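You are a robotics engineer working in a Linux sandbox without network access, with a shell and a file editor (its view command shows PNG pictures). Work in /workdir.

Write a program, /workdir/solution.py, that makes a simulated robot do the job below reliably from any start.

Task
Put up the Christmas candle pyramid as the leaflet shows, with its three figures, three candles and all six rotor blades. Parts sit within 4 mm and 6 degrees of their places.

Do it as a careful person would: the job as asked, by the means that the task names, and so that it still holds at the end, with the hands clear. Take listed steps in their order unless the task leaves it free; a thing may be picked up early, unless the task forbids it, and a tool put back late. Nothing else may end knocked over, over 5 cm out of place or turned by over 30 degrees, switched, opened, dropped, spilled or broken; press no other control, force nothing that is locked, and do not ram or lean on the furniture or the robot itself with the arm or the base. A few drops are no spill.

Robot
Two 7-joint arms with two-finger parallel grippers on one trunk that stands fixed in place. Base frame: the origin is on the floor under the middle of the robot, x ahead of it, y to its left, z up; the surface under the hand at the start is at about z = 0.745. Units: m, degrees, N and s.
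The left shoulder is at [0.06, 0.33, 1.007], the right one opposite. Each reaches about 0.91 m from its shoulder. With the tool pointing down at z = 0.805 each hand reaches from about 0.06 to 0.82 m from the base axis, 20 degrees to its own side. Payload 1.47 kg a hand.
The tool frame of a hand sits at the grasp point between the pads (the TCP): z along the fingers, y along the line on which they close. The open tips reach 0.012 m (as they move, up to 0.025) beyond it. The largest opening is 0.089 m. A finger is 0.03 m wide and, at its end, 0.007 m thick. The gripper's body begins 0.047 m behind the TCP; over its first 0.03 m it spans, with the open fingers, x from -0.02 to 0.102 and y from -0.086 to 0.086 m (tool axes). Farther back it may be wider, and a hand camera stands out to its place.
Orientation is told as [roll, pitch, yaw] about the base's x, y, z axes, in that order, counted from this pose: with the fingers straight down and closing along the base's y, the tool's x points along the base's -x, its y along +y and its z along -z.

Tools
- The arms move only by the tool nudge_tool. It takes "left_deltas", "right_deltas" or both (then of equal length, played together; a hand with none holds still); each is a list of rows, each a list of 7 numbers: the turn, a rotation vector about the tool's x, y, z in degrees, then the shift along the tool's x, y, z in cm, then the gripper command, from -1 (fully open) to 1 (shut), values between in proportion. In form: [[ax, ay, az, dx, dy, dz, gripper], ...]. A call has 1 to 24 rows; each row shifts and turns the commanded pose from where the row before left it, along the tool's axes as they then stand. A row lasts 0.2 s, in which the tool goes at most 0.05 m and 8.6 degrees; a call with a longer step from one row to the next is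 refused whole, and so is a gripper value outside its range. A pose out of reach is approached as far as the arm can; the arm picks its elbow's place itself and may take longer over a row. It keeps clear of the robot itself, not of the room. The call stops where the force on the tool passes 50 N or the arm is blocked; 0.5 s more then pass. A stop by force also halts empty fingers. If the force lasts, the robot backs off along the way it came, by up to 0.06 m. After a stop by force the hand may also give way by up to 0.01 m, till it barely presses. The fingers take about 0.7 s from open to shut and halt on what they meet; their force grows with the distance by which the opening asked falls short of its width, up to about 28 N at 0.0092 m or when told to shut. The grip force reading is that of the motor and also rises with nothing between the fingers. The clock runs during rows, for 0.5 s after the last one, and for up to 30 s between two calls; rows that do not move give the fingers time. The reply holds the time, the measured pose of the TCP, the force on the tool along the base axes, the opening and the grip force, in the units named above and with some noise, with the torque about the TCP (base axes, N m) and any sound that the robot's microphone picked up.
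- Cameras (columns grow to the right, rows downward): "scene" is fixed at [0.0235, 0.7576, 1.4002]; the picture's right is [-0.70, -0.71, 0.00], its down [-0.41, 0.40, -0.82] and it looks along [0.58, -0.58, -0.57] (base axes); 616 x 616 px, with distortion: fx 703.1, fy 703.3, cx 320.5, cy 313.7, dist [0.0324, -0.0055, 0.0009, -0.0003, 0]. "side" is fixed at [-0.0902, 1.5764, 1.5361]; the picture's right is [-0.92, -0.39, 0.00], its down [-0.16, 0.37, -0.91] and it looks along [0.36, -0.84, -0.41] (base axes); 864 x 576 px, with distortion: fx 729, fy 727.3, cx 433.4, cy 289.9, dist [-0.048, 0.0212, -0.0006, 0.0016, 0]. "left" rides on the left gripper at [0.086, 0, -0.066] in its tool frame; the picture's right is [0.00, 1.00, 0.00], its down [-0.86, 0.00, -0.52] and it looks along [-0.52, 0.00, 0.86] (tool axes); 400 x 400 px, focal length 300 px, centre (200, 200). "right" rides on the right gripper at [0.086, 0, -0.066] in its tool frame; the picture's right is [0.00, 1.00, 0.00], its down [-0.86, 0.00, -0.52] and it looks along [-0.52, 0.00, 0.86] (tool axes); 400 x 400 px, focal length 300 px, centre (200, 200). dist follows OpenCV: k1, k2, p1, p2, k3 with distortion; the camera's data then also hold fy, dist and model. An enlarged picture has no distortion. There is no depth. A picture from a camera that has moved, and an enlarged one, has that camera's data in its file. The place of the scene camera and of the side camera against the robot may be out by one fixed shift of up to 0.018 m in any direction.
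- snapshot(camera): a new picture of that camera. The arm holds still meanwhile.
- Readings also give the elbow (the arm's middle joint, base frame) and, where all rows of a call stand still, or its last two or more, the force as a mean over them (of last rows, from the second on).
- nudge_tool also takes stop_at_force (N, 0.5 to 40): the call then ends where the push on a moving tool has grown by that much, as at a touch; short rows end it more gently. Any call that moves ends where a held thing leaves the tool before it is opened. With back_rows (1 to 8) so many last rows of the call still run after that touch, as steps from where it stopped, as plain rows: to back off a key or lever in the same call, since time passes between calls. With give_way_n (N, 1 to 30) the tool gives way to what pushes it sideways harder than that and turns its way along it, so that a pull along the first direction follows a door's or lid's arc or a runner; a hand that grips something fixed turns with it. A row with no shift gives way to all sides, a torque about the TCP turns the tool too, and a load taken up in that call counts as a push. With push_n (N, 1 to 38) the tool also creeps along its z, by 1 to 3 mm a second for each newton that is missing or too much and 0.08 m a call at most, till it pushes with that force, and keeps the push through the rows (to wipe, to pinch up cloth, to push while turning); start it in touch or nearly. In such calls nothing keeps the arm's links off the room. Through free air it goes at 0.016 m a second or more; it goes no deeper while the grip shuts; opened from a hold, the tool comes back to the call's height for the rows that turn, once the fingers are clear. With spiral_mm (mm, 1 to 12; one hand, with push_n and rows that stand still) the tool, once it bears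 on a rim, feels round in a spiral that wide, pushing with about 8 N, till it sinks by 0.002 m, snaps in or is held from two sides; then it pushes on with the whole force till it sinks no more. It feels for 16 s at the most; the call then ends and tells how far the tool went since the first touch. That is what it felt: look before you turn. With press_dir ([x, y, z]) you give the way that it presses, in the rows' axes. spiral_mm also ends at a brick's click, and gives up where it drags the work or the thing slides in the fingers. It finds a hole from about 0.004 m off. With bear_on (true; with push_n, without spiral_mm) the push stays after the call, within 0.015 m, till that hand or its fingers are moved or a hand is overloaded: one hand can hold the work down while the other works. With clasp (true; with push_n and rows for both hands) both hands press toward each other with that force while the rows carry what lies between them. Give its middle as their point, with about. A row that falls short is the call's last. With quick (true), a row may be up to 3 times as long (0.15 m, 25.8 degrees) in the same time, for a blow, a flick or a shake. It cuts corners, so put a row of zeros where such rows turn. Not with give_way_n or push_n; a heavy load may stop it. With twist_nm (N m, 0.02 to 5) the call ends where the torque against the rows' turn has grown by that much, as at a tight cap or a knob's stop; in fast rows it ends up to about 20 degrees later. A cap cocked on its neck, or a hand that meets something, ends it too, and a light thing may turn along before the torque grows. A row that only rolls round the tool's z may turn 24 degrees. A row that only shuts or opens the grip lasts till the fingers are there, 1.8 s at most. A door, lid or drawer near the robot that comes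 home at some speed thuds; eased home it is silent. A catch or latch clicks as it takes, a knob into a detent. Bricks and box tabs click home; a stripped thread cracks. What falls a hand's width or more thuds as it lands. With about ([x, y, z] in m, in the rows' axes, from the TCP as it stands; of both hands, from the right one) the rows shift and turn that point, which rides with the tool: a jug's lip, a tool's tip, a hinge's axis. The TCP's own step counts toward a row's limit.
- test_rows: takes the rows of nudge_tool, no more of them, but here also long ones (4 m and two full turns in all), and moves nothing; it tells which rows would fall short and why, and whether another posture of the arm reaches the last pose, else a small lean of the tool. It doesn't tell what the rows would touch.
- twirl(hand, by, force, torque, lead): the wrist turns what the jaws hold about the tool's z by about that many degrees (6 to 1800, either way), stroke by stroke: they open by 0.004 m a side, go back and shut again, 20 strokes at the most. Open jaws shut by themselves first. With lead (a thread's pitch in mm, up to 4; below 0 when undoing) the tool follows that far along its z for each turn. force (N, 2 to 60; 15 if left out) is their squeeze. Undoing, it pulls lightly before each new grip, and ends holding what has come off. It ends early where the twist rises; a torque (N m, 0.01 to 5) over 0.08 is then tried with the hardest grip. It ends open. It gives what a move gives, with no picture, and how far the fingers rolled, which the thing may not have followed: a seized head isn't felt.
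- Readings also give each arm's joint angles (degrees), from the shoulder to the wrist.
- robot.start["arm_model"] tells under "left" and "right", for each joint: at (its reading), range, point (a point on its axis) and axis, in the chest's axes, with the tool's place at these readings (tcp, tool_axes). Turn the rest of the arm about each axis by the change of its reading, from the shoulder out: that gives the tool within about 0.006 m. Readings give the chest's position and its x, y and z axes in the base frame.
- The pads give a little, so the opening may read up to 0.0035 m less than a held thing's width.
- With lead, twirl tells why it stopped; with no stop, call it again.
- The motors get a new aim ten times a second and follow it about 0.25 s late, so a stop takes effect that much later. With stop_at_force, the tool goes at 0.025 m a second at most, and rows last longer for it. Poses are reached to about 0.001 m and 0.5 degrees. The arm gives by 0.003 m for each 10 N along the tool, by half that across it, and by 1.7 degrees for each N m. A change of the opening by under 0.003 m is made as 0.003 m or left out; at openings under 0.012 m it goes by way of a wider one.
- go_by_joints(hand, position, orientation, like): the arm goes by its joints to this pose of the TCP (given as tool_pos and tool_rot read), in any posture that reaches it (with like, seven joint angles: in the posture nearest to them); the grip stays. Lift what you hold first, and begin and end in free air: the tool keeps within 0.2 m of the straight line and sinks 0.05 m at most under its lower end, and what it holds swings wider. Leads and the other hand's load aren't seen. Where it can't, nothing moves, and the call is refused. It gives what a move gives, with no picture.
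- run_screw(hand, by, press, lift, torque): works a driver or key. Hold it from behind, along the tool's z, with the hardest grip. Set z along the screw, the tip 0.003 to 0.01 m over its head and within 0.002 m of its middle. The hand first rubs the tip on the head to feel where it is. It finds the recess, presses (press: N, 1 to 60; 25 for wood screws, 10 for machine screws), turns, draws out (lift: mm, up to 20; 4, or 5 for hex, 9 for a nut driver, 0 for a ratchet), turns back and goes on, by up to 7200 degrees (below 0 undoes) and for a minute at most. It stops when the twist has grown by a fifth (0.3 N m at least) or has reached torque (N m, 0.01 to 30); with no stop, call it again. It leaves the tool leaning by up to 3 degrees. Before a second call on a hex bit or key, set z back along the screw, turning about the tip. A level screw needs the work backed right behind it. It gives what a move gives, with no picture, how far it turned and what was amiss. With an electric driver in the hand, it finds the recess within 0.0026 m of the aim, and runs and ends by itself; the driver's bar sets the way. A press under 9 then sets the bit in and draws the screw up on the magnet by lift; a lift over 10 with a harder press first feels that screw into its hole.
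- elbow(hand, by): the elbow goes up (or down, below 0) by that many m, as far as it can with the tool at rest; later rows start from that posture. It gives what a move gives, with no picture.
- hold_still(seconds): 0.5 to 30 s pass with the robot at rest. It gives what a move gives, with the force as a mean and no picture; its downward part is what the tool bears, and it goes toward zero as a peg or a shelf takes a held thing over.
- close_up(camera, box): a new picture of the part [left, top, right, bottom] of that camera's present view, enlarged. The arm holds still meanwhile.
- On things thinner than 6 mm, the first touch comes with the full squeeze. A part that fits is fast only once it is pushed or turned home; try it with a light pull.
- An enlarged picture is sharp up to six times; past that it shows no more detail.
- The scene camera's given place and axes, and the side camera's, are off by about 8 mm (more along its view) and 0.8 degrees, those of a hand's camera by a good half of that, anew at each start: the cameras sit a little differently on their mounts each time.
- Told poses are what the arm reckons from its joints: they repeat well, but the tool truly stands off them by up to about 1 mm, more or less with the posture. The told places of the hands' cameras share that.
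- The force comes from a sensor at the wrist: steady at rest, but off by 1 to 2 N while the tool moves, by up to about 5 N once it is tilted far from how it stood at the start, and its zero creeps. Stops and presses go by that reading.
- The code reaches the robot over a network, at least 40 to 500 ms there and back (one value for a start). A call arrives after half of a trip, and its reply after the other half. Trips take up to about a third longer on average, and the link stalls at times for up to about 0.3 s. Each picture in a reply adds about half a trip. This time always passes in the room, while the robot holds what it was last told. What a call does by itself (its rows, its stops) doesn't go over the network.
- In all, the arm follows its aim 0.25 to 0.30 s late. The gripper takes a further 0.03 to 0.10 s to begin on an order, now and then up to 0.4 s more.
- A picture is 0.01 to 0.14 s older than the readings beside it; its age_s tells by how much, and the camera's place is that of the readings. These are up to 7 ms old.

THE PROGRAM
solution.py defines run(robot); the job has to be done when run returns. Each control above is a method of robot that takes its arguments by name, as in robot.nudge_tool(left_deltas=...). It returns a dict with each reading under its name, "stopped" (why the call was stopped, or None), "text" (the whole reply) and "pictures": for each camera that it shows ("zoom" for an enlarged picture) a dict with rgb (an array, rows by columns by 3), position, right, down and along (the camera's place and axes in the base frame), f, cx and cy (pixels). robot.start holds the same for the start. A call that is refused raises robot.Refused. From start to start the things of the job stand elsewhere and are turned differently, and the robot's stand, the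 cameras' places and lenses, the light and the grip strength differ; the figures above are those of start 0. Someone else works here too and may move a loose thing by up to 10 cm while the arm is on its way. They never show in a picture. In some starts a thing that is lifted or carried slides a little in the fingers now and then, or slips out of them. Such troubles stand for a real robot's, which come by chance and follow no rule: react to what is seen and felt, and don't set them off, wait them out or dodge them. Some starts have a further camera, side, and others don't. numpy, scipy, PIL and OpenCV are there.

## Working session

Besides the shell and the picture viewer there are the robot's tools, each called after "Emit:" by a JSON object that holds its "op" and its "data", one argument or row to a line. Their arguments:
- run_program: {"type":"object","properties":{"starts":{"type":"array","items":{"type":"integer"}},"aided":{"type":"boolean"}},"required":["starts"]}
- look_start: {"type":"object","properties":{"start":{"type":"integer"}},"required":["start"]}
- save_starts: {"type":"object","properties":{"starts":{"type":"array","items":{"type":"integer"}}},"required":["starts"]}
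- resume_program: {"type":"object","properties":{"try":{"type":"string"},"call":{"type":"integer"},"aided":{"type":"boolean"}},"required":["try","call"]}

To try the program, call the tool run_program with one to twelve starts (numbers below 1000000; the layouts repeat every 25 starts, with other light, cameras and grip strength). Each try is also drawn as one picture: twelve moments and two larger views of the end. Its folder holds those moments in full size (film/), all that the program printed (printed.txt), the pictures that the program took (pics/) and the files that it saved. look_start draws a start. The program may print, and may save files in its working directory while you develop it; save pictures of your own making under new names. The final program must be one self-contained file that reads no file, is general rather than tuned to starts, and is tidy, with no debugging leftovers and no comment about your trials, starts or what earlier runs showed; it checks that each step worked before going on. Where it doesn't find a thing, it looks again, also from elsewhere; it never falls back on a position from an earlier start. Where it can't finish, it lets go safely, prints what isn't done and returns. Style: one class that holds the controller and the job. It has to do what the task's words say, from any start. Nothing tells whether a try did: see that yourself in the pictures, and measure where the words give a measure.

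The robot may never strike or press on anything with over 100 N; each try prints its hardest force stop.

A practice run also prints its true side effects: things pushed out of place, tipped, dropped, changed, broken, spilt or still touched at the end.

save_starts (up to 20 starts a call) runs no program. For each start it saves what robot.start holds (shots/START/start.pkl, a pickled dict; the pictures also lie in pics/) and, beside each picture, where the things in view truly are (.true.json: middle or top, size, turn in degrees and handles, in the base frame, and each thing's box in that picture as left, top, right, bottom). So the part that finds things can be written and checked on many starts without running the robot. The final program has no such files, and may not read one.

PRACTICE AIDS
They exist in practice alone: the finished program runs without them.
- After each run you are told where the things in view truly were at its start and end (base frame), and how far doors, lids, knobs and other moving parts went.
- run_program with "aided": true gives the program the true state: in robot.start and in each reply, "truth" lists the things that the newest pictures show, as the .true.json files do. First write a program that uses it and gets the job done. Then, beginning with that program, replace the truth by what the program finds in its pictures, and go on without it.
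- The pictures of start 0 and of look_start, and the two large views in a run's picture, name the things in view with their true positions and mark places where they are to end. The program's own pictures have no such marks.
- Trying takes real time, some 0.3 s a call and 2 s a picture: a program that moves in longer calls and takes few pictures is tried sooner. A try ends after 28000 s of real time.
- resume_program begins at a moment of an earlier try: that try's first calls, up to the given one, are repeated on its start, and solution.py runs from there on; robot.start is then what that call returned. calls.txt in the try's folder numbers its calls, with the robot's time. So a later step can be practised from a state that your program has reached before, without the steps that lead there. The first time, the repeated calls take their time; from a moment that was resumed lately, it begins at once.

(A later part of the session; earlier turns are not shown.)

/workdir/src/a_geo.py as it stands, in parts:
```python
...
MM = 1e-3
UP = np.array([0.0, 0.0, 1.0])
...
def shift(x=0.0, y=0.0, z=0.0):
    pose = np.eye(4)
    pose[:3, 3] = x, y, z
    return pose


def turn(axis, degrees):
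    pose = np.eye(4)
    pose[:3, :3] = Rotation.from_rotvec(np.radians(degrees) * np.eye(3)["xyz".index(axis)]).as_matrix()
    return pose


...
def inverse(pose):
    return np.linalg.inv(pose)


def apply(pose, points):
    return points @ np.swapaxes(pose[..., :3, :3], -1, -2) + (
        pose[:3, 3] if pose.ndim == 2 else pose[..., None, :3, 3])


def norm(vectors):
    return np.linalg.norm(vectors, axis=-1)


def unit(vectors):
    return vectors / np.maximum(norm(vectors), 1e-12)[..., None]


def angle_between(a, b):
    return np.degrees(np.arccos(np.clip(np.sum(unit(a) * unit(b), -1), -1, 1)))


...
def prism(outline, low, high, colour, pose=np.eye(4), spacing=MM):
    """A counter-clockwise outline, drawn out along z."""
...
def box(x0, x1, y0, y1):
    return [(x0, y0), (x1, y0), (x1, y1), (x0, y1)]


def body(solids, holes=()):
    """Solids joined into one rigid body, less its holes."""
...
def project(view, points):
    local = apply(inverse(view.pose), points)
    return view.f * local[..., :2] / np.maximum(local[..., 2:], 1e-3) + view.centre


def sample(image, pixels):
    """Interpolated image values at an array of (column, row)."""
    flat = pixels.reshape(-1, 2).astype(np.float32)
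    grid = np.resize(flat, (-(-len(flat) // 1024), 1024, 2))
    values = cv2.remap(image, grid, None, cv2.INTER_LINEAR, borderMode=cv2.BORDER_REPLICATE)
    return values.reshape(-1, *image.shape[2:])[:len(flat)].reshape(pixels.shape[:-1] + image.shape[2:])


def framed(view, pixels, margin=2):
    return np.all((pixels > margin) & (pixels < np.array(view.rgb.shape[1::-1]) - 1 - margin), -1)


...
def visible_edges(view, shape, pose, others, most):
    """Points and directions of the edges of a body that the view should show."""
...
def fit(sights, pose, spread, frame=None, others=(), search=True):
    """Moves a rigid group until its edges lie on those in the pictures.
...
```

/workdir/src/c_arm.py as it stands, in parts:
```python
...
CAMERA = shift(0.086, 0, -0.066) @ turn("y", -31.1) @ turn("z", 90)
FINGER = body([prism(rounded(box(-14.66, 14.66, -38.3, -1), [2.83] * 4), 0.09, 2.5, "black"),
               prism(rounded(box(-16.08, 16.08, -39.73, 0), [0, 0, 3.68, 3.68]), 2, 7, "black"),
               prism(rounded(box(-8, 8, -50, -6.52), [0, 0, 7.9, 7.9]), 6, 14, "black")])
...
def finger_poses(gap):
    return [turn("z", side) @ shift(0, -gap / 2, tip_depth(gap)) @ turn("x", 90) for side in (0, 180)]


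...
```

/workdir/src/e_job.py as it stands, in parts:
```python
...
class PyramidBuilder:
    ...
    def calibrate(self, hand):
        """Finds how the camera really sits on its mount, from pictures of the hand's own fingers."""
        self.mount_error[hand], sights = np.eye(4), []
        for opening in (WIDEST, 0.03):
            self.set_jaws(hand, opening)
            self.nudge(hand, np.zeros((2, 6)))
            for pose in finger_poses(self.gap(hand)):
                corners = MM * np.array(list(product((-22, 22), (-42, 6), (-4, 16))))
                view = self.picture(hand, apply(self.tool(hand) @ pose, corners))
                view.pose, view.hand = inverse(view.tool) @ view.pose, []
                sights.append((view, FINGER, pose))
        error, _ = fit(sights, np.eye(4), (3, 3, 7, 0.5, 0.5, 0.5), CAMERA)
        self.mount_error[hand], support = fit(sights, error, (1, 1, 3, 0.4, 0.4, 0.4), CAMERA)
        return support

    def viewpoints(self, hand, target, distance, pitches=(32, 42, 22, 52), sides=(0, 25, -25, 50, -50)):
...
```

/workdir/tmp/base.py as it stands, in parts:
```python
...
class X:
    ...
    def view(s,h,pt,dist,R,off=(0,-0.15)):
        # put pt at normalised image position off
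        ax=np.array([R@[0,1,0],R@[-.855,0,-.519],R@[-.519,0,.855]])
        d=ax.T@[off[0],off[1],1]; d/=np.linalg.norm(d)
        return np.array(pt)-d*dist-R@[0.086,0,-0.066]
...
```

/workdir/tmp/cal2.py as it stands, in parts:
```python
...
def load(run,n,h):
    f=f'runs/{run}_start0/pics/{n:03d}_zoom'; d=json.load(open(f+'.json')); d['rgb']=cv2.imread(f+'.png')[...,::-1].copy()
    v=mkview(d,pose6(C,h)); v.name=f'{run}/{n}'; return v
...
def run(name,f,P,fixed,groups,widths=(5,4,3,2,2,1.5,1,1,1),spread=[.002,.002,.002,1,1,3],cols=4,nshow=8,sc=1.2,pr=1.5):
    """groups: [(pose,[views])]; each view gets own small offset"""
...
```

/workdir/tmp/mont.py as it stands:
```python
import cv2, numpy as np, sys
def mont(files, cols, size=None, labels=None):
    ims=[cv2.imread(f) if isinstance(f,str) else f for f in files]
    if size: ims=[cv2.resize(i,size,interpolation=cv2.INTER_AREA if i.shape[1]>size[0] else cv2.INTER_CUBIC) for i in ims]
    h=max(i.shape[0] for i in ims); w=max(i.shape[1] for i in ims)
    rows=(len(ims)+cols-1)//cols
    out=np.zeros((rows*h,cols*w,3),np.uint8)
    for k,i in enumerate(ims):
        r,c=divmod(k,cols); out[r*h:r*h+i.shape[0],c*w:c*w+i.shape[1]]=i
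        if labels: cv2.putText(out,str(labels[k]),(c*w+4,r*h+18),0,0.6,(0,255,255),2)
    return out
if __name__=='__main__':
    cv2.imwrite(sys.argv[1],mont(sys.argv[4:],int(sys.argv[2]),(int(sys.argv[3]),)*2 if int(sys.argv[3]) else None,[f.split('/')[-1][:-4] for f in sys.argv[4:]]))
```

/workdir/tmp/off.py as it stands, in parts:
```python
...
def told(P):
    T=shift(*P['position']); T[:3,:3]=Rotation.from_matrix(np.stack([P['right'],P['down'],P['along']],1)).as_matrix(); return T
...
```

View /workdir/tmp/a.png

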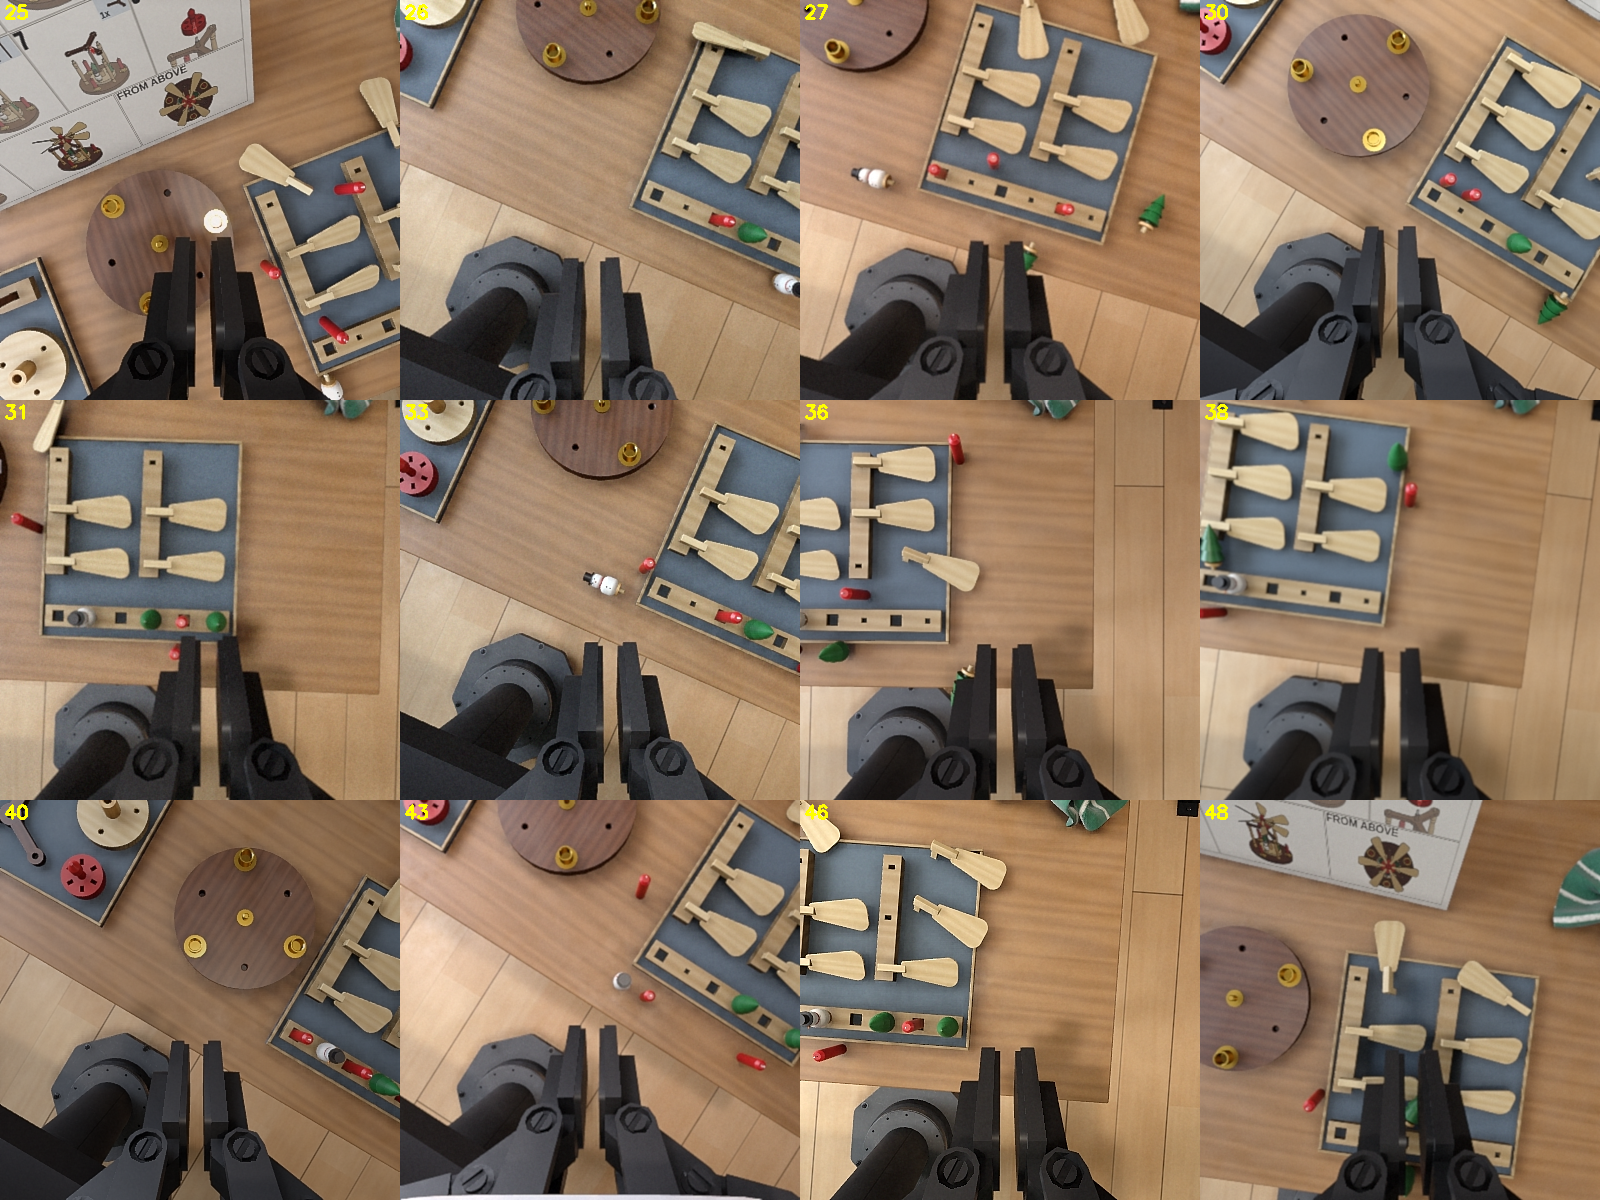

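```bash
cd /workdir; cat > tmp/o.py <<'EOF'
import sys,pickle,json,glob,time,os
sys.path.insert(0,'/workdir/tmp')
from mont import mont
for f in sorted(glob.glob('/workdir/src/*.py')): exec(compile(open(f).read(),f,'exec'))
def toview(d):
    if 'make_view' in globals(): return make_view(d['rgb'],d['pose'],d['f'],d['centre'],d['tool'],d['gap'])
    return Record(rgb=d['rgb'],tone=cv2.GaussianBlur(np.log(d['rgb'].astype(np.float32)+25),(0,0),0.7),pose=d['pose'],f=d['f'],centre=d['centre'],tool=d['tool'],gap=d['gap'],hand=[(FINGER,d['tool']@p) for p in finger_poses(d['gap'])])
def draw(view,items,scale=1,others=(),im=None,col=(255,255,0)):
    if im is None: im=cv2.resize(view.rgb[...,::-1],None,fx=scale,fy=scale,interpolation=cv2.INTER_CUBIC)
    for sh,pose in items:
        p,w=visible_edges(view,sh,pose,others,1500)
        for u in (project(view,p)+.5)*scale-.5: cv2.circle(im,tuple(np.round(u*8).astype(int).tolist()),4,col,-1,cv2.LINE_AA,3)
    return im
def survey(s):
    D=pickle.load(open(f'runs/014_start{s}/log.pkl','rb')); return D,[toview(d) for d in D['log'] if d['f']<310]
STARTS=[25, 26, 27, 30, 31, 33, 36, 38, 40, 43, 46, 48]
def p6(T): return np.r_[T[:3,3]*1e3,Rotation.from_matrix(T[:3,:3]).as_euler('xyz',degrees=True)].round(2)
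np.set_printoptions(suppress=True,linewidth=200)
EOF
cat > tmp/c5.py <<'EOF'
exec(open('tmp/o.py').read())
ims=[]
for s in STARTS:
    D=pickle.load(open(f'runs/014_start{s}/log.pkl','rb'))
    for k,h in enumerate(('right','left')):
        E=D['mount'][h]; print(s,h,p6(inverse(CAMERA)@inverse(E)@CAMERA))
        if s in(26,30,43) and h=='right':
            for d in D['log'][4*k:4*k+4]:
                v=toview(d); v.pose=inverse(E)@v.pose; ims.append(draw(v,[(FINGER,p) for p in finger_poses(v.gap)]))
cv2.imwrite('tmp/a.png',mont(ims,6,(266,266)))
EOF
python3 tmp/c5.py
```

```text
25 right [-2.25  1.06  0.64  0.19  0.11 -0.01]
25 left [-2.61  2.28  4.84  0.27  0.5   0.01]
26 right [ 3.07 -0.55 -3.89 -0.17  0.34  0.76]
26 left [ 0.56 -1.13  3.15 -0.16 -0.31 -0.03]
27 right [ 2.44 -0.61  1.37  0.25 -0.03 -0.59]
27 left [ 0.41 -3.25  2.44  0.15  0.09 -0.56]
30 right [ 4.64  0.99  0.56 -0.5  -0.25  0.45]
30 left [-3.92  1.67 -4.44  0.14  0.45 -0.66]
31 right [-1.62  0.47  7.06 -0.16 -0.63  0.08]
31 left [ 1.24 -1.26  1.18  0.5   0.21 -0.09]
33 right [-2.86 -2.11  0.28  0.19 -0.58  0.33]
33 left [-3.31 -0.08  4.14  0.32 -0.05 -0.21]
36 right [-3.19 -0.03  4.58  0.21  0.68  0.32]
36 left [-0.82 -0.48 -1.15 -0.07 -0.12  0.19]
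38 right [ 1.77 -1.8   5.35 -0.02  0.41 -0.06]
38 left [ 1.45 -2.14 -2.15 -0.02  0.17  0.41]
40 right [ 0.93 -3.53 -7.19 -0.33  0.12  0.14]
40 left [ 1.94  0.03 -1.06  0.09  0.24  0.32]
43 right [ 4.85 -0.51 -5.77 -0.41 -0.4   0.16]
43 left [-3.19  0.28  5.77  0.66  0.3  -0.56]
46 right [-3.13 -4.09  1.32 -0.48 -0.46 -0.06]
46 left [ 0.    0.59 -3.14  0.02  0.52 -0.27]
48 right [-4.65 -2.74  2.13  0.11  0.16 -0.01]
48 left [ 0.99  2.82  7.23  0.24  0.12 -0.23]
```

View /workdir/tmp/a.png

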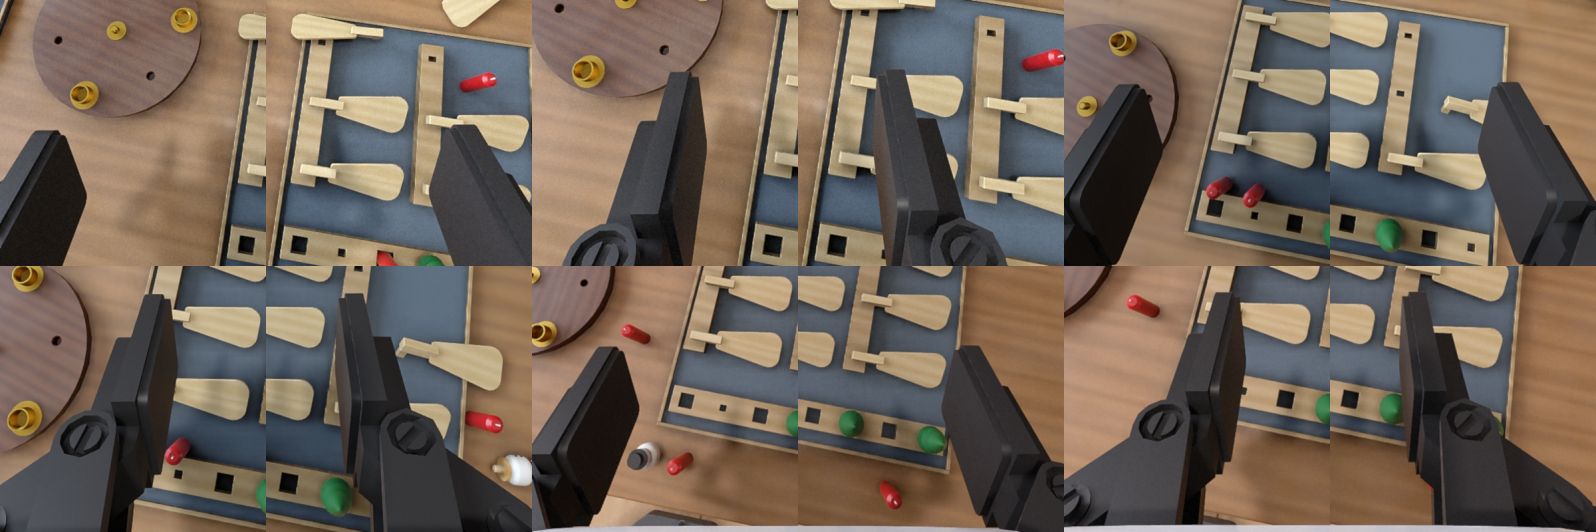

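```bash
cd /workdir; cat > tmp/c5.py <<'EOF'
exec(open('tmp/o.py').read())
ims=[]
for s in STARTS:
    D=pickle.load(open(f'runs/014_start{s}/log.pkl','rb'))
    for k,h in enumerate(('right','left')):
        E=D['mount'][h]; sights=[]
        for j,d in enumerate(D['log'][4*k:4*k+4]):
            v=toview(d); v.pose=inverse(v.tool)@v.pose; v.hand=[]; sights.append((v,FINGER,finger_poses(v.gap)[j%2]))
            if s in(26,43) and h=='right': ims.append(draw(v,[(FINGER,E@sights[-1][2])]))
        out=[]; e=E
        for it in range(3):
            e,sup=fit(sights,e,(3,3,5,.5,.5,.5),CAMERA); out.append((p6(inverse(CAMERA)@inverse(e)@CAMERA),round(float(sup),2)))
        print(s,h,p6(inverse(CAMERA)@inverse(E)@CAMERA),*out[0],*out[2],[v.gap for v,_,_ in sights][::2])
cv2.imwrite('tmp/a.png',mont(ims,4))
EOF
python3 tmp/c5.py
```

```text
25 right [-2.25  1.06  0.64  0.19  0.11 -0.01] [-2.25  1.09  0.63  0.21  0.11 -0.01] 0.8 [-2.25  1.09  0.63  0.21  0.11 -0.01] 0.8 [0.0888, 0.0296]
25 left [-2.61  2.28  4.84  0.27  0.5   0.01] [-2.62  2.31  4.83  0.29  0.5   0.01] 0.82 [-2.62  2.32  4.82  0.29  0.5   0.01] 0.82 [0.0888, 0.0296]
26 right [ 3.07 -0.55 -3.89 -0.17  0.34  0.76] [ 3.01 -0.59 -3.86 -0.19  0.38  0.77] 0.42 [ 2.91 -0.79 -3.52 -0.19  0.44  0.78] 0.43 [0.0888, 0.0296]
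26 left [ 0.56 -1.13  3.15 -0.16 -0.31 -0.03] [ 0.56 -1.14  3.16 -0.17 -0.31 -0.03] 0.78 [ 0.56 -1.15  3.16 -0.18 -0.31 -0.03] 0.78 [0.0888, 0.0296]
27 right [ 2.44 -0.61  1.37  0.25 -0.03 -0.59] [ 2.44 -0.58  1.36  0.27 -0.03 -0.59] 0.78 [ 2.45 -0.58  1.36  0.27 -0.03 -0.59] 0.78 [0.0887, 0.0295]
27 left [ 0.41 -3.25  2.44  0.15  0.09 -0.56] [ 0.41 -3.24  2.44  0.15  0.09 -0.56] 0.81 [ 0.41 -3.24  2.44  0.15  0.09 -0.56] 0.81 [0.0887, 0.0295]
30 right [ 4.64  0.99  0.56 -0.5  -0.25  0.45] [ 4.74  4.22 -4.38 -0.29 -0.3   0.44] 0.75 [ 4.75  4.36 -4.43 -0.21 -0.31  0.44] 0.75 [0.0888, 0.0296]
30 left [-3.92  1.67 -4.44  0.14  0.45 -0.66] [-3.93  1.69 -4.45  0.16  0.46 -0.66] 0.76 [-3.93  1.7  -4.45  0.16  0.46 -0.66] 0.76 [0.0888, 0.0296]
31 right [-1.62  0.47  7.06 -0.16 -0.63  0.08] [-1.61  0.45  7.06 -0.17 -0.64  0.08] 0.79 [-1.61  0.45  7.07 -0.17 -0.64  0.08] 0.79 [0.0889, 0.0297]
31 left [ 1.24 -1.26  1.18  0.5   0.21 -0.09] [ 1.24 -1.22  1.16  0.53  0.22 -0.09] 0.73 [ 1.24 -1.2   1.16  0.54  0.22 -0.09] 0.74 [0.0889, 0.0297]
33 right [-2.86 -2.11  0.28  0.19 -0.58  0.33] [-2.86 -2.1   0.28  0.19 -0.58  0.33] 0.78 [-2.86 -2.1   0.28  0.19 -0.58  0.33] 0.78 [0.0887, 0.0296]
33 left [-3.31 -0.08  4.14  0.32 -0.05 -0.21] [-3.31 -0.05  4.13  0.34 -0.05 -0.21] 0.79 [-3.31 -0.04  4.12  0.35 -0.05 -0.21] 0.79 [0.0887, 0.0296]
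36 right [-3.19 -0.03  4.58  0.21  0.68  0.32] [-3.2  -0.01  4.57  0.23  0.68  0.32] 0.86 [-3.21  0.    4.57  0.23  0.68  0.32] 0.86 [0.0889, 0.0295]
36 left [-0.82 -0.48 -1.15 -0.07 -0.12  0.19] [-0.82 -0.49 -1.15 -0.08 -0.12  0.19] 0.8 [-0.82 -0.49 -1.15 -0.08 -0.12  0.19] 0.8 [0.0889, 0.0295]
38 right [ 1.77 -1.8   5.35 -0.02  0.41 -0.06] [ 1.77 -1.82  5.36 -0.03  0.41 -0.06] 0.84 [ 1.77 -1.82  5.36 -0.03  0.41 -0.06] 0.84 [0.0887, 0.0296]
38 left [ 1.45 -2.14 -2.15 -0.02  0.17  0.41] [ 1.45 -2.15 -2.14 -0.02  0.17  0.41] 0.8 [ 1.45 -2.15 -2.14 -0.02  0.17  0.42] 0.8 [0.0887, 0.0296]
40 right [ 0.93 -3.53 -7.19 -0.33  0.12  0.14] [ 0.93 -3.57 -7.18 -0.35  0.12  0.14] 0.78 [ 0.93 -3.57 -7.18 -0.35  0.12  0.14] 0.78 [0.0888, 0.0297]
40 left [ 1.94  0.03 -1.06  0.09  0.24  0.32] [ 1.94  0.04 -1.07  0.09  0.24  0.32] 0.75 [ 1.95  0.04 -1.07  0.09  0.24  0.32] 0.76 [0.0888, 0.0297]
43 right [ 4.85 -0.51 -5.77 -0.41 -0.4   0.16] [  4.95   2.76 -10.77  -0.23  -0.46   0.15] 0.73 [  4.96   2.88 -10.82  -0.16  -0.46   0.15] 0.73 [0.0889, 0.0296]
43 left [-3.19  0.28  5.77  0.66  0.3  -0.56] [-3.19  0.36  5.74  0.71  0.3  -0.56] 0.78 [-3.19  0.38  5.73  0.73  0.3  -0.56] 0.77 [0.0889, 0.0296]
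46 right [-3.13 -4.09  1.32 -0.48 -0.46 -0.06] [-3.13 -4.14  1.35 -0.52 -0.47 -0.06] 0.85 [-3.13 -4.15  1.35 -0.53 -0.47 -0.06] 0.85 [0.0888, 0.0297]
46 left [ 0.    0.59 -3.14  0.02  0.52 -0.27] [-0.01  0.59 -3.14  0.02  0.52 -0.27] 0.78 [-0.01  0.6  -3.14  0.02  0.52 -0.27] 0.78 [0.0888, 0.0297]
48 right [-4.65 -2.74  2.13  0.11  0.16 -0.01] [-4.65 -2.74  2.13  0.11  0.16 -0.01] 0.86 [-4.65 -2.74  2.13  0.11  0.16 -0.01] 0.86 [0.0887, 0.0295]
48 left [ 0.99  2.82  7.23  0.24  0.12 -0.23] [ 0.99  2.86  7.22  0.26  0.12 -0.23] 0.78 [ 0.99  2.86  7.21  0.26  0.12 -0.23] 0.78 [0.0887, 0.0295]
```

View /workdir/tmp/a.png

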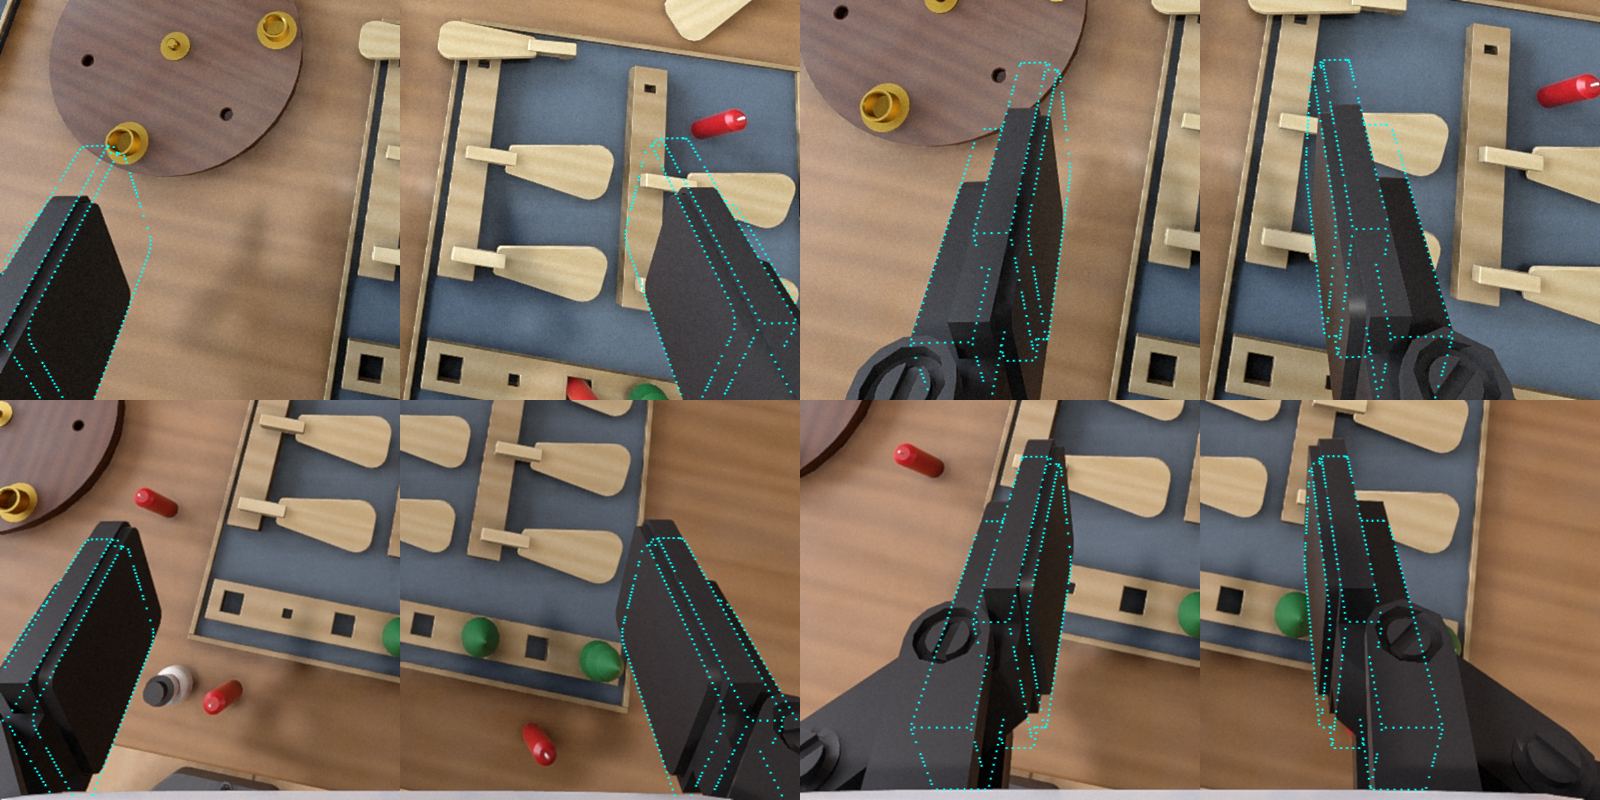

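```bash
cd /workdir; python3 - <<'EOF'
s=open('/workdir/src/e_job.py').read()
a=s.index("        error, _ = fit(sights, np.eye(4)"); b=s.index("        return support\n")
s=s[:a]+'''        self.mount_error[hand], support = mount_error(sights)
'''+s[b:]
open('/workdir/src/e_job.py','w').write(s)
open('/workdir/src/c_arm.py','a').write('''

def mount_error(sights):
    """The displacement of the fingers as a hand camera sees them, and how well it is confirmed."""
    error, _ = max((fit(sights, shift(0, 0, depth * MM), (3, 3, 5, 0.5, 0.5, 0.5), CAMERA)
                    for depth in (0, -6, 6, -12, 12)), key=lambda result: result[1])
    error, _ = fit(sights, error, (2, 2, 3, 0.7, 0.7, 0.7), CAMERA)
    return fit(sights, error, (2, 2, 3, 1, 1, 1), CAMERA, search=False)
''')
EOF
cat > tmp/c6.py <<'EOF'
exec(open('tmp/o.py').read())
for s in STARTS:
    D=pickle.load(open(f'runs/014_start{s}/log.pkl','rb'))
    for k,h in enumerate(('right','left')):
        E=D['mount'][h]; sights=[]
        for j,d in enumerate(D['log'][4*k:4*k+4]):
            v=toview(d); v.pose=inverse(v.tool)@v.pose; v.hand=[]; sights.append((v,FINGER,finger_poses(v.gap)[j%2]))
        t=time.time(); e,sup=mount_error(sights); print(s,h[0],'%.2f'%sup,end=' | ')
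        for d in D['log'][8:]:
            if d['hand']==h: d['pose']=d['tool']@inverse(e)@E@inverse(d['tool'])@d['pose']
        D['mount'][h]=e
    pickle.dump(D,open(f'runs/014_start{s}/log.pkl','wb'))
print(time.time()-t)
ims=[]
for s,z,(x0,y0) in ((31,.761,(.44,-.38)),(31,.761,(.44,.16)),(46,.761,(.44,-.28))):
    D,V=survey(s)
    X,Y=np.meshgrid(np.arange(0,.32,.0005)+x0,np.arange(0,.34,.0005)+y0); P=np.stack([X,Y,0*X+z],-1).reshape(-1,3)
    acc=[]
    for v in V:
        px=project(v,P); c=sample(v.rgb,px).astype(np.float32); bad=~framed(v,px)|((px[:,1]>225)&(np.abs(px[:,0]-200)<40+(px[:,1]-225)*.8)); c[bad]=np.nan; acc.append(c)
    im=np.nan_to_num(np.nanmedian(acc,0)).reshape(*X.shape,3)[::-1,:,::-1].astype(np.uint8).copy()
    for k in range(0,340,20):
        cv2.line(im,(2*k,0),(2*k,8),(0,255,0)); cv2.putText(im,str(int(x0*1e3+k)),(2*k-12,20),0,.35,(0,255,255)); cv2.line(im,(0,679-2*k),(8,679-2*k),(0,255,0)); cv2.putText(im,str(int(y0*1e3+k)),(10,683-2*k),0,.35,(0,255,255))
    ims.append(im)
cv2.imwrite('tmp/a.png',mont(ims,3))
EOF
python3 tmp/c6.py 2>/dev/null
```

```text
25 r 0.80 | 25 l 0.82 | 26 r 0.80 | 26 l 0.78 | 27 r 0.78 | 27 l 0.81 | 30 r 0.75 | 30 l 0.76 | 31 r 0.79 | 31 l 0.74 | 33 r 0.78 | 33 l 0.79 | 36 r 0.86 | 36 l 0.80 | 38 r 0.84 | 38 l 0.80 | 40 r 0.78 | 40 l 0.75 | 43 r 0.73 | 43 l 0.77 | 46 r 0.85 | 46 l 0.78 | 48 r 0.86 | 48 l 0.78 | 1.1985843181610107
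```

View /workdir/tmp/a.png

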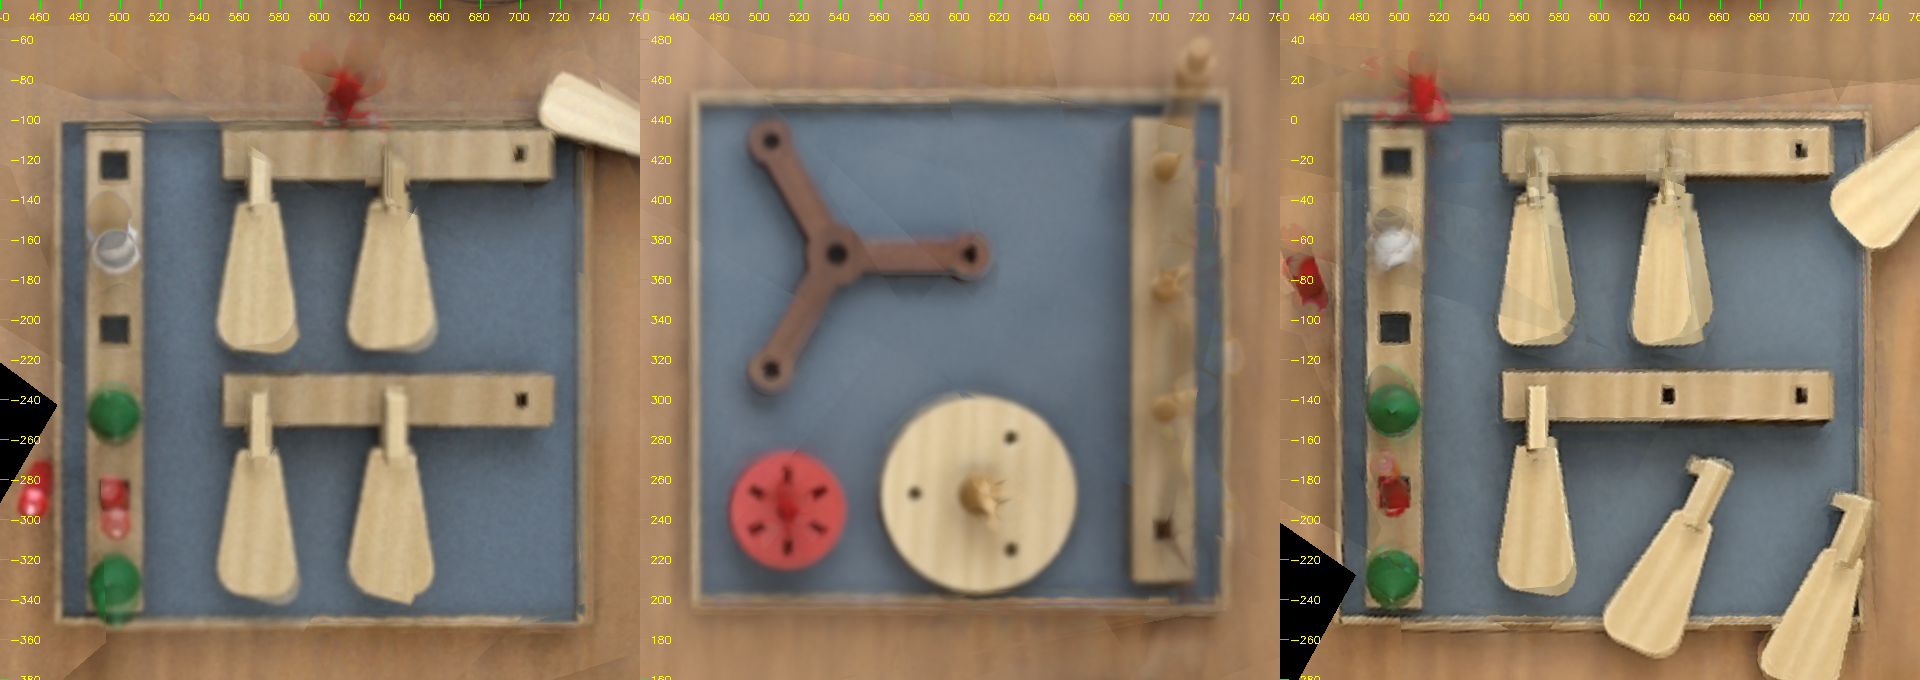

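```bash
cd /workdir; cat > tmp/cal5.py <<'EOF'
exec(open('/workdir/tmp/cal2.py').read().split("if __name__")[0])
def sv(s):
    D=pickle.load(open(f'runs/014_start{s}/log.pkl','rb')); out=[]
    for d in D['log'][8:]:
        out.append(Record(rgb=d['rgb'],tone=cv2.GaussianBlur(np.log(d['rgb'].astype(np.float32)+25),(0,0),0.7),pose=d['pose'],f=d['f'],centre=d['centre'],hand=[]))
    return out
S=2*MM
def tray(d,racks):
    a,b,w=d['a'],d['b'],d['w']
    s=[prism(box(-a,a,-b,b),0,6,'blue',spacing=S)]+[prism(box(*r),0,d['h'],'pale',spacing=S) for r in ((-a,-a+w,-b,b),(a-w,a,-b,b),(-a,a,-b,-b+w),(-a,a,b-w,b))]
    return body(s+[prism(box(*r[:4]),5,r[4],'pale',spacing=S) for r in racks])
def near(V,p): return [v for v in V if np.all(np.abs(project(v,np.array(p))-[200,150])<[170,150])]
base=dict(a=135,b=130,w=4,h=8)
ims=run('ltray',lambda d:tray(d,[(d['x0'],d['x1'],d['y0'],d['y1'],d['z'])]),dict(base,x0=86,x1=116,y0=-116,y1=116,z=17),[],
  [(shift(.6,y,.745),near(sv(s),[.6,y,.745])) for s,y in ((31,.325),(46,.425),(36,.425))],nshow=2,sc=1,widths=(3,2,1.5,1,1,.8,.8,.8),spread=[.002,.002,.002,.3,.3,1])
ims+=run('rtray',lambda d:tray(d,[(d['x0'],d['x1'],d['y0'],d['y1'],d['z']),(d['u0'],d['u1'],d['v0'],d['v1'],d['zz']),(d['u0'],d['u1'],d['v2'],d['v3'],d['zz'])]),dict(base,x0=-117,x1=-89,y0=-120,y1=120,z=17,u0=-48,u1=116,v0=94,v1=120,v2=-28,v3=-2,zz=17),[],
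  [(shift(.6,y,.745),near(sv(s),[.6,y,.745])) for s,y in ((31,-.225),(46,-.125),(40,-.325))],nshow=2,sc=1,widths=(3,2,1.5,1,1,.8,.8,.8),spread=[.002,.002,.002,.3,.3,1])
cv2.imwrite('tmp/a.png',mont(ims,4))
EOF
python3 tmp/cal5.py | grep -v offsets; python3 tmp/mont.py tmp/b.png 3 0 shots/{0,11,13}/pics/000_scene.png
```

```text
init 0.8335472 [0.6013 0.3252 0.7456]
init 0.9024304 [0.6012 0.4258 0.7457]
init 0.85336435 [0.6009 0.4262 0.7464]
a=133.74(0.20) b=128.90(0.19) w=0.55(0.10) h=5.55(0.29) x0=84.67(0.25) x1=115.27(0.29) y0=-114.65(0.45) y1=116.94(0.59) z=17.98(0.59)
pose [0.6012 0.3227 0.7439] [ 1.5 -0.3  0.2]
pose [0.6006 0.4242 0.7463] [-0.1  0.1  0.3]
pose [0.6009 0.4247 0.746 ] [ 0.  -0.   0.1]
init 0.81544137 [ 0.6005 -0.2256  0.7465]
init 0.7701928 [ 0.6012 -0.1243  0.7471]
init 0.7675079 [ 0.6006 -0.3247  0.7456]
a=134.30(0.21) b=128.54(0.20) w=2.80(0.11) h=7.78(0.63) x0=-117.60(0.26) x1=-89.62(0.24) y0=-119.37(0.51) y1=120.86(0.51) z=15.44(0.83) u0=-49.42(0.32) u1=114.66(0.38) v0=96.48(0.25) v1=121.73(0.27) v2=-25.77(0.23) v3=-1.23(0.22) zz=18.70(0.62)
pose [ 0.6006 -0.2275  0.7458] [-0.9 -0.1  0. ]
pose [ 0.6008 -0.1249  0.7467] [-0.7  0.1  0. ]
pose [ 0.6005 -0.326   0.7446] [-0.3 -0.3 -0. ]
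```

View /workdir/tmp/b.png

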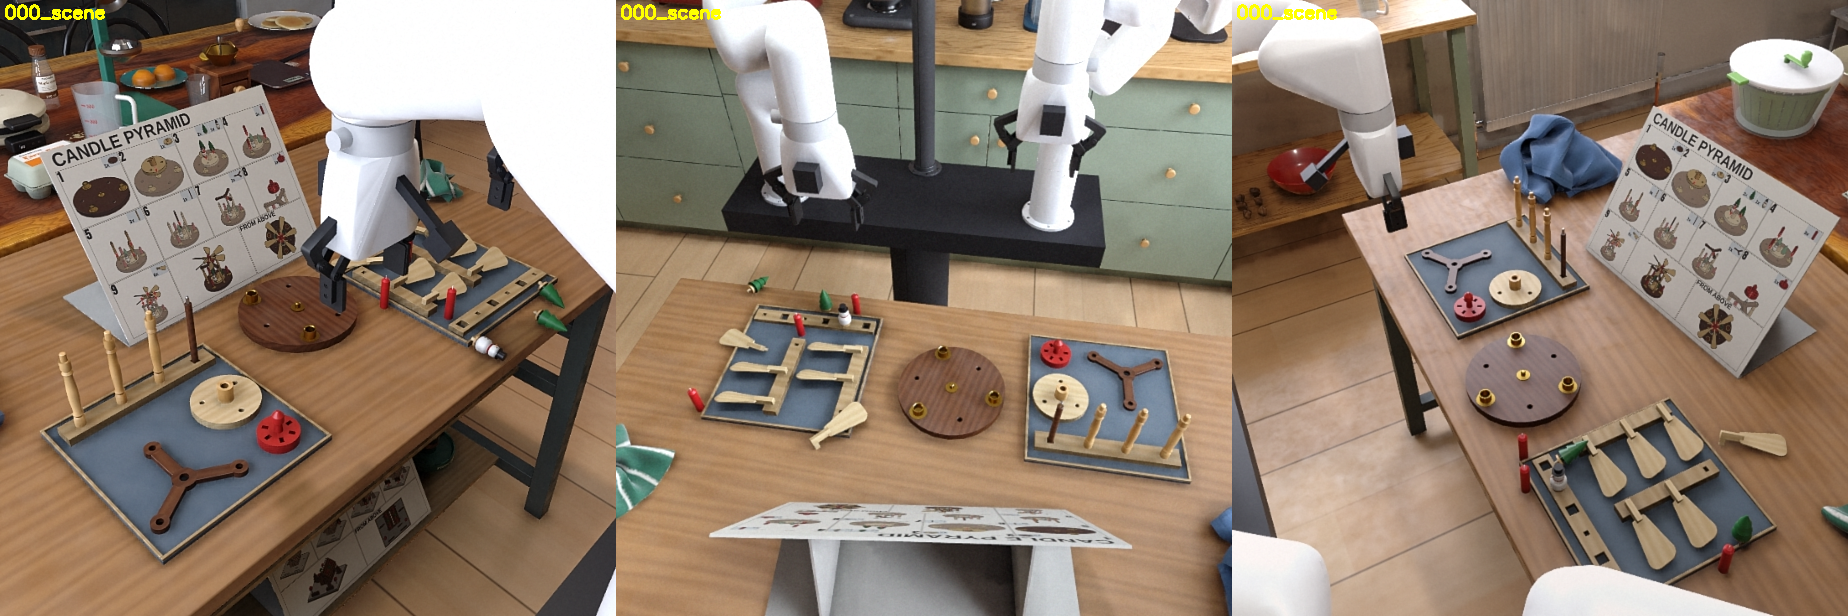

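```bash
cd /workdir; cat > tmp/cal6.py <<'EOF'
exec(open('/workdir/tmp/cal5.py').read().split("base=")[0])
def rays(s,pts):
    d=json.load(open(f'shots/{s}/pics/000_scene.json')); T=told(d)
    K=np.array([[d['f'],0,d['cx']],[0,d['fy'],d['cy']],[0,0,1]]); u=cv2.undistortPoints(np.array(pts,float)[:,None],K,np.array(d['dist']))[:,0]
    return T[:3,3],np.c_[u,np.ones(len(u))]@T[:3,:3].T
o,r=rays(13,[(354,267),(509,377),(421,105),(614,225)])
b=[o+d*(.747-o[2])/d[2] for d in r[:2]]; w=unit(b[1]-b[0]); print(b,norm(b[1]-b[0]))
for p,d in zip(b,r[2:]):
    t=o+d*((p-o)@w)/(d@w); print(t,norm(t-p),angle_between(t-p,UP))
S=1*MM
P=dict(a=135,b=130,w=4,h=8.5,u0=-49,u1=115,v0=96,v1=122,v2=-26,v3=-1,zz=19,x0=-117.6,x1=-89.6,y0=-120,y1=120,z=15)
ims=run('rtray',lambda d:tray(d,[(d['x0'],d['x1'],d['y0'],d['y1'],d['z']),(d['u0'],d['u1'],d['v0'],d['v1'],d['zz']),(d['u0'],d['u1'],d['v2'],d['v3'],d['zz'])]),P,[],
  [(shift(.6,-.125,.745),v9(*range(34,43))+vv('005','right',34,36,38,40,43,47))],nshow=4,sc=1,widths=(6,5,4,3,2,1.5,1,1,.8,.8,.8),spread=[.002,.002,.002,.3,.3,1])
cv2.imwrite('tmp/a.png',mont(ims,4))
EOF
python3 tmp/cal6.py | grep -v offsets
```

```text
[array([0.81165939, 0.33631363, 0.747     ]), array([ 0.90441679, -0.02098165,  0.747     ])] 0.3691393507961426
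[0.95409794 0.3732921  1.03200815] 0.32075815355145026 27.308985101305467
[1.10042536 0.02990412 0.95534566] 0.2905454072262822 44.18569306048708
init 0.5931876 [ 0.6004 -0.1258  0.7466]
a=135.32(0.25) b=130.16(0.17) w=3.78(0.04) h=6.05(0.08) u0=-49.75(0.32) u1=114.28(0.27) v0=96.17(0.15) v1=121.78(0.17) v2=-26.32(0.18) v3=-1.43(0.18) zz=16.28(0.20) x0=-117.60(1.50) x1=-89.87(0.30) y0=-120.14(0.60) y1=119.72(0.56) z=12.21(0.66)
pose [ 0.6007 -0.126   0.7491] [-0.1 -0.   0. ]
```

View /workdir/tmp/a.png

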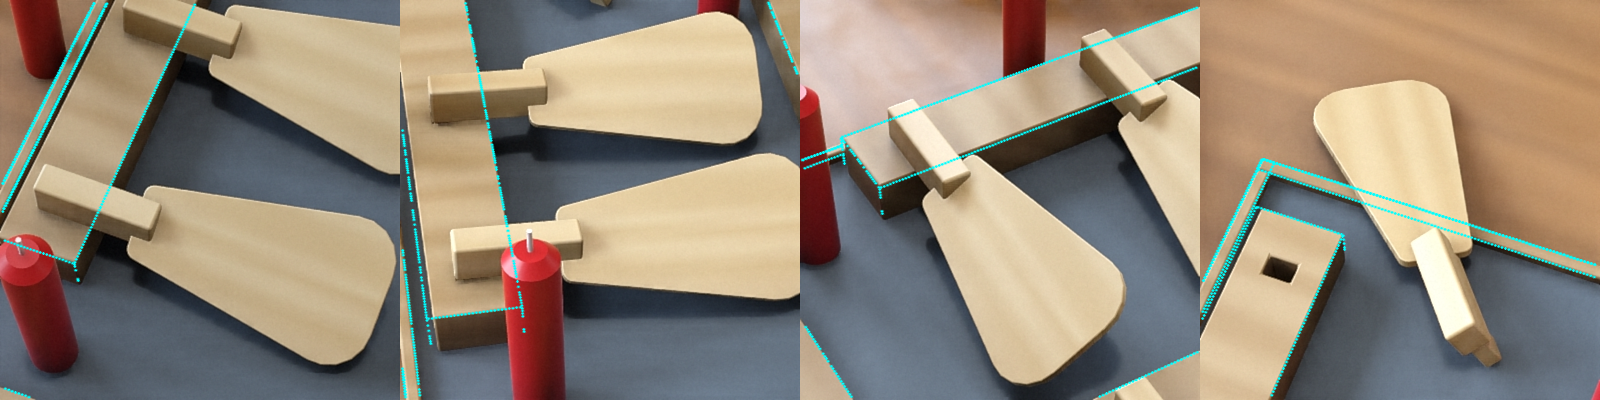

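```bash
cd /workdir; cat > tmp/cal7.py <<'EOF'
exec(open('/workdir/tmp/cal6.py').read().split("o,r=rays(13")[0])
o,r=rays(0,[(135,352),(42,150),(262,86)])
from scipy.optimize import least_squares
def corners(p):
    T=shift(p[0],p[1],.746)@turn('z',p[2])@turn('y',p[3]); return apply(T,np.array([[0,p[4]/2,0],[0,p[4]/2,p[5]],[0,-p[4]/2,p[5]],[0,-p[4]/2,0]]))
D=pickle.load(open('runs/014_start25/log.pkl','rb')); V=sv(25)
def res(p):
    c=corners(p); return np.r_[np.cross(unit(r),c[:3]-o).ravel(),(project(V[-4],c[3])-[253,102])*1e-3]
s=least_squares(res,[.85,.13,0,25,.37,.3]); print(s.x,np.abs(s.fun).max())
S=3*MM
def leaf(d): return body([prism(box(0,1.5,-d['w'],d['w']),0,d['h'],'white',turn('y',d['t']),spacing=S)])
ims=run('leaf',leaf,dict(w=s.x[4]*500,h=s.x[5]*1000,t=s.x[3]),['h'],[(shift(s.x[0],s.x[1],.746)@turn('z',s.x[2]),[v for v in V if np.abs(project(v,np.array([.85,.13,.75]))-200).max()<300])],nshow=4,sc=1,widths=(4,3,2,1.5,1,1),spread=[.008,.008,.001,.1,.1,2],pr=4)
cv2.imwrite('tmp/a.png',mont(ims,4))
EOF
python3 tmp/cal7.py | grep -v offsets
```

```text
[ 0.82573548  0.15809128  2.33508296 29.09239891  0.42033456  0.31282194] 0.0016077334601072857
init 0.9776408 [0.8267 0.1588 0.749 ]
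w=210.66(0.53) t=29.45(2.46)
pose [0.8263 0.1585 0.7505] [-0.2  0.2  1.9]
```

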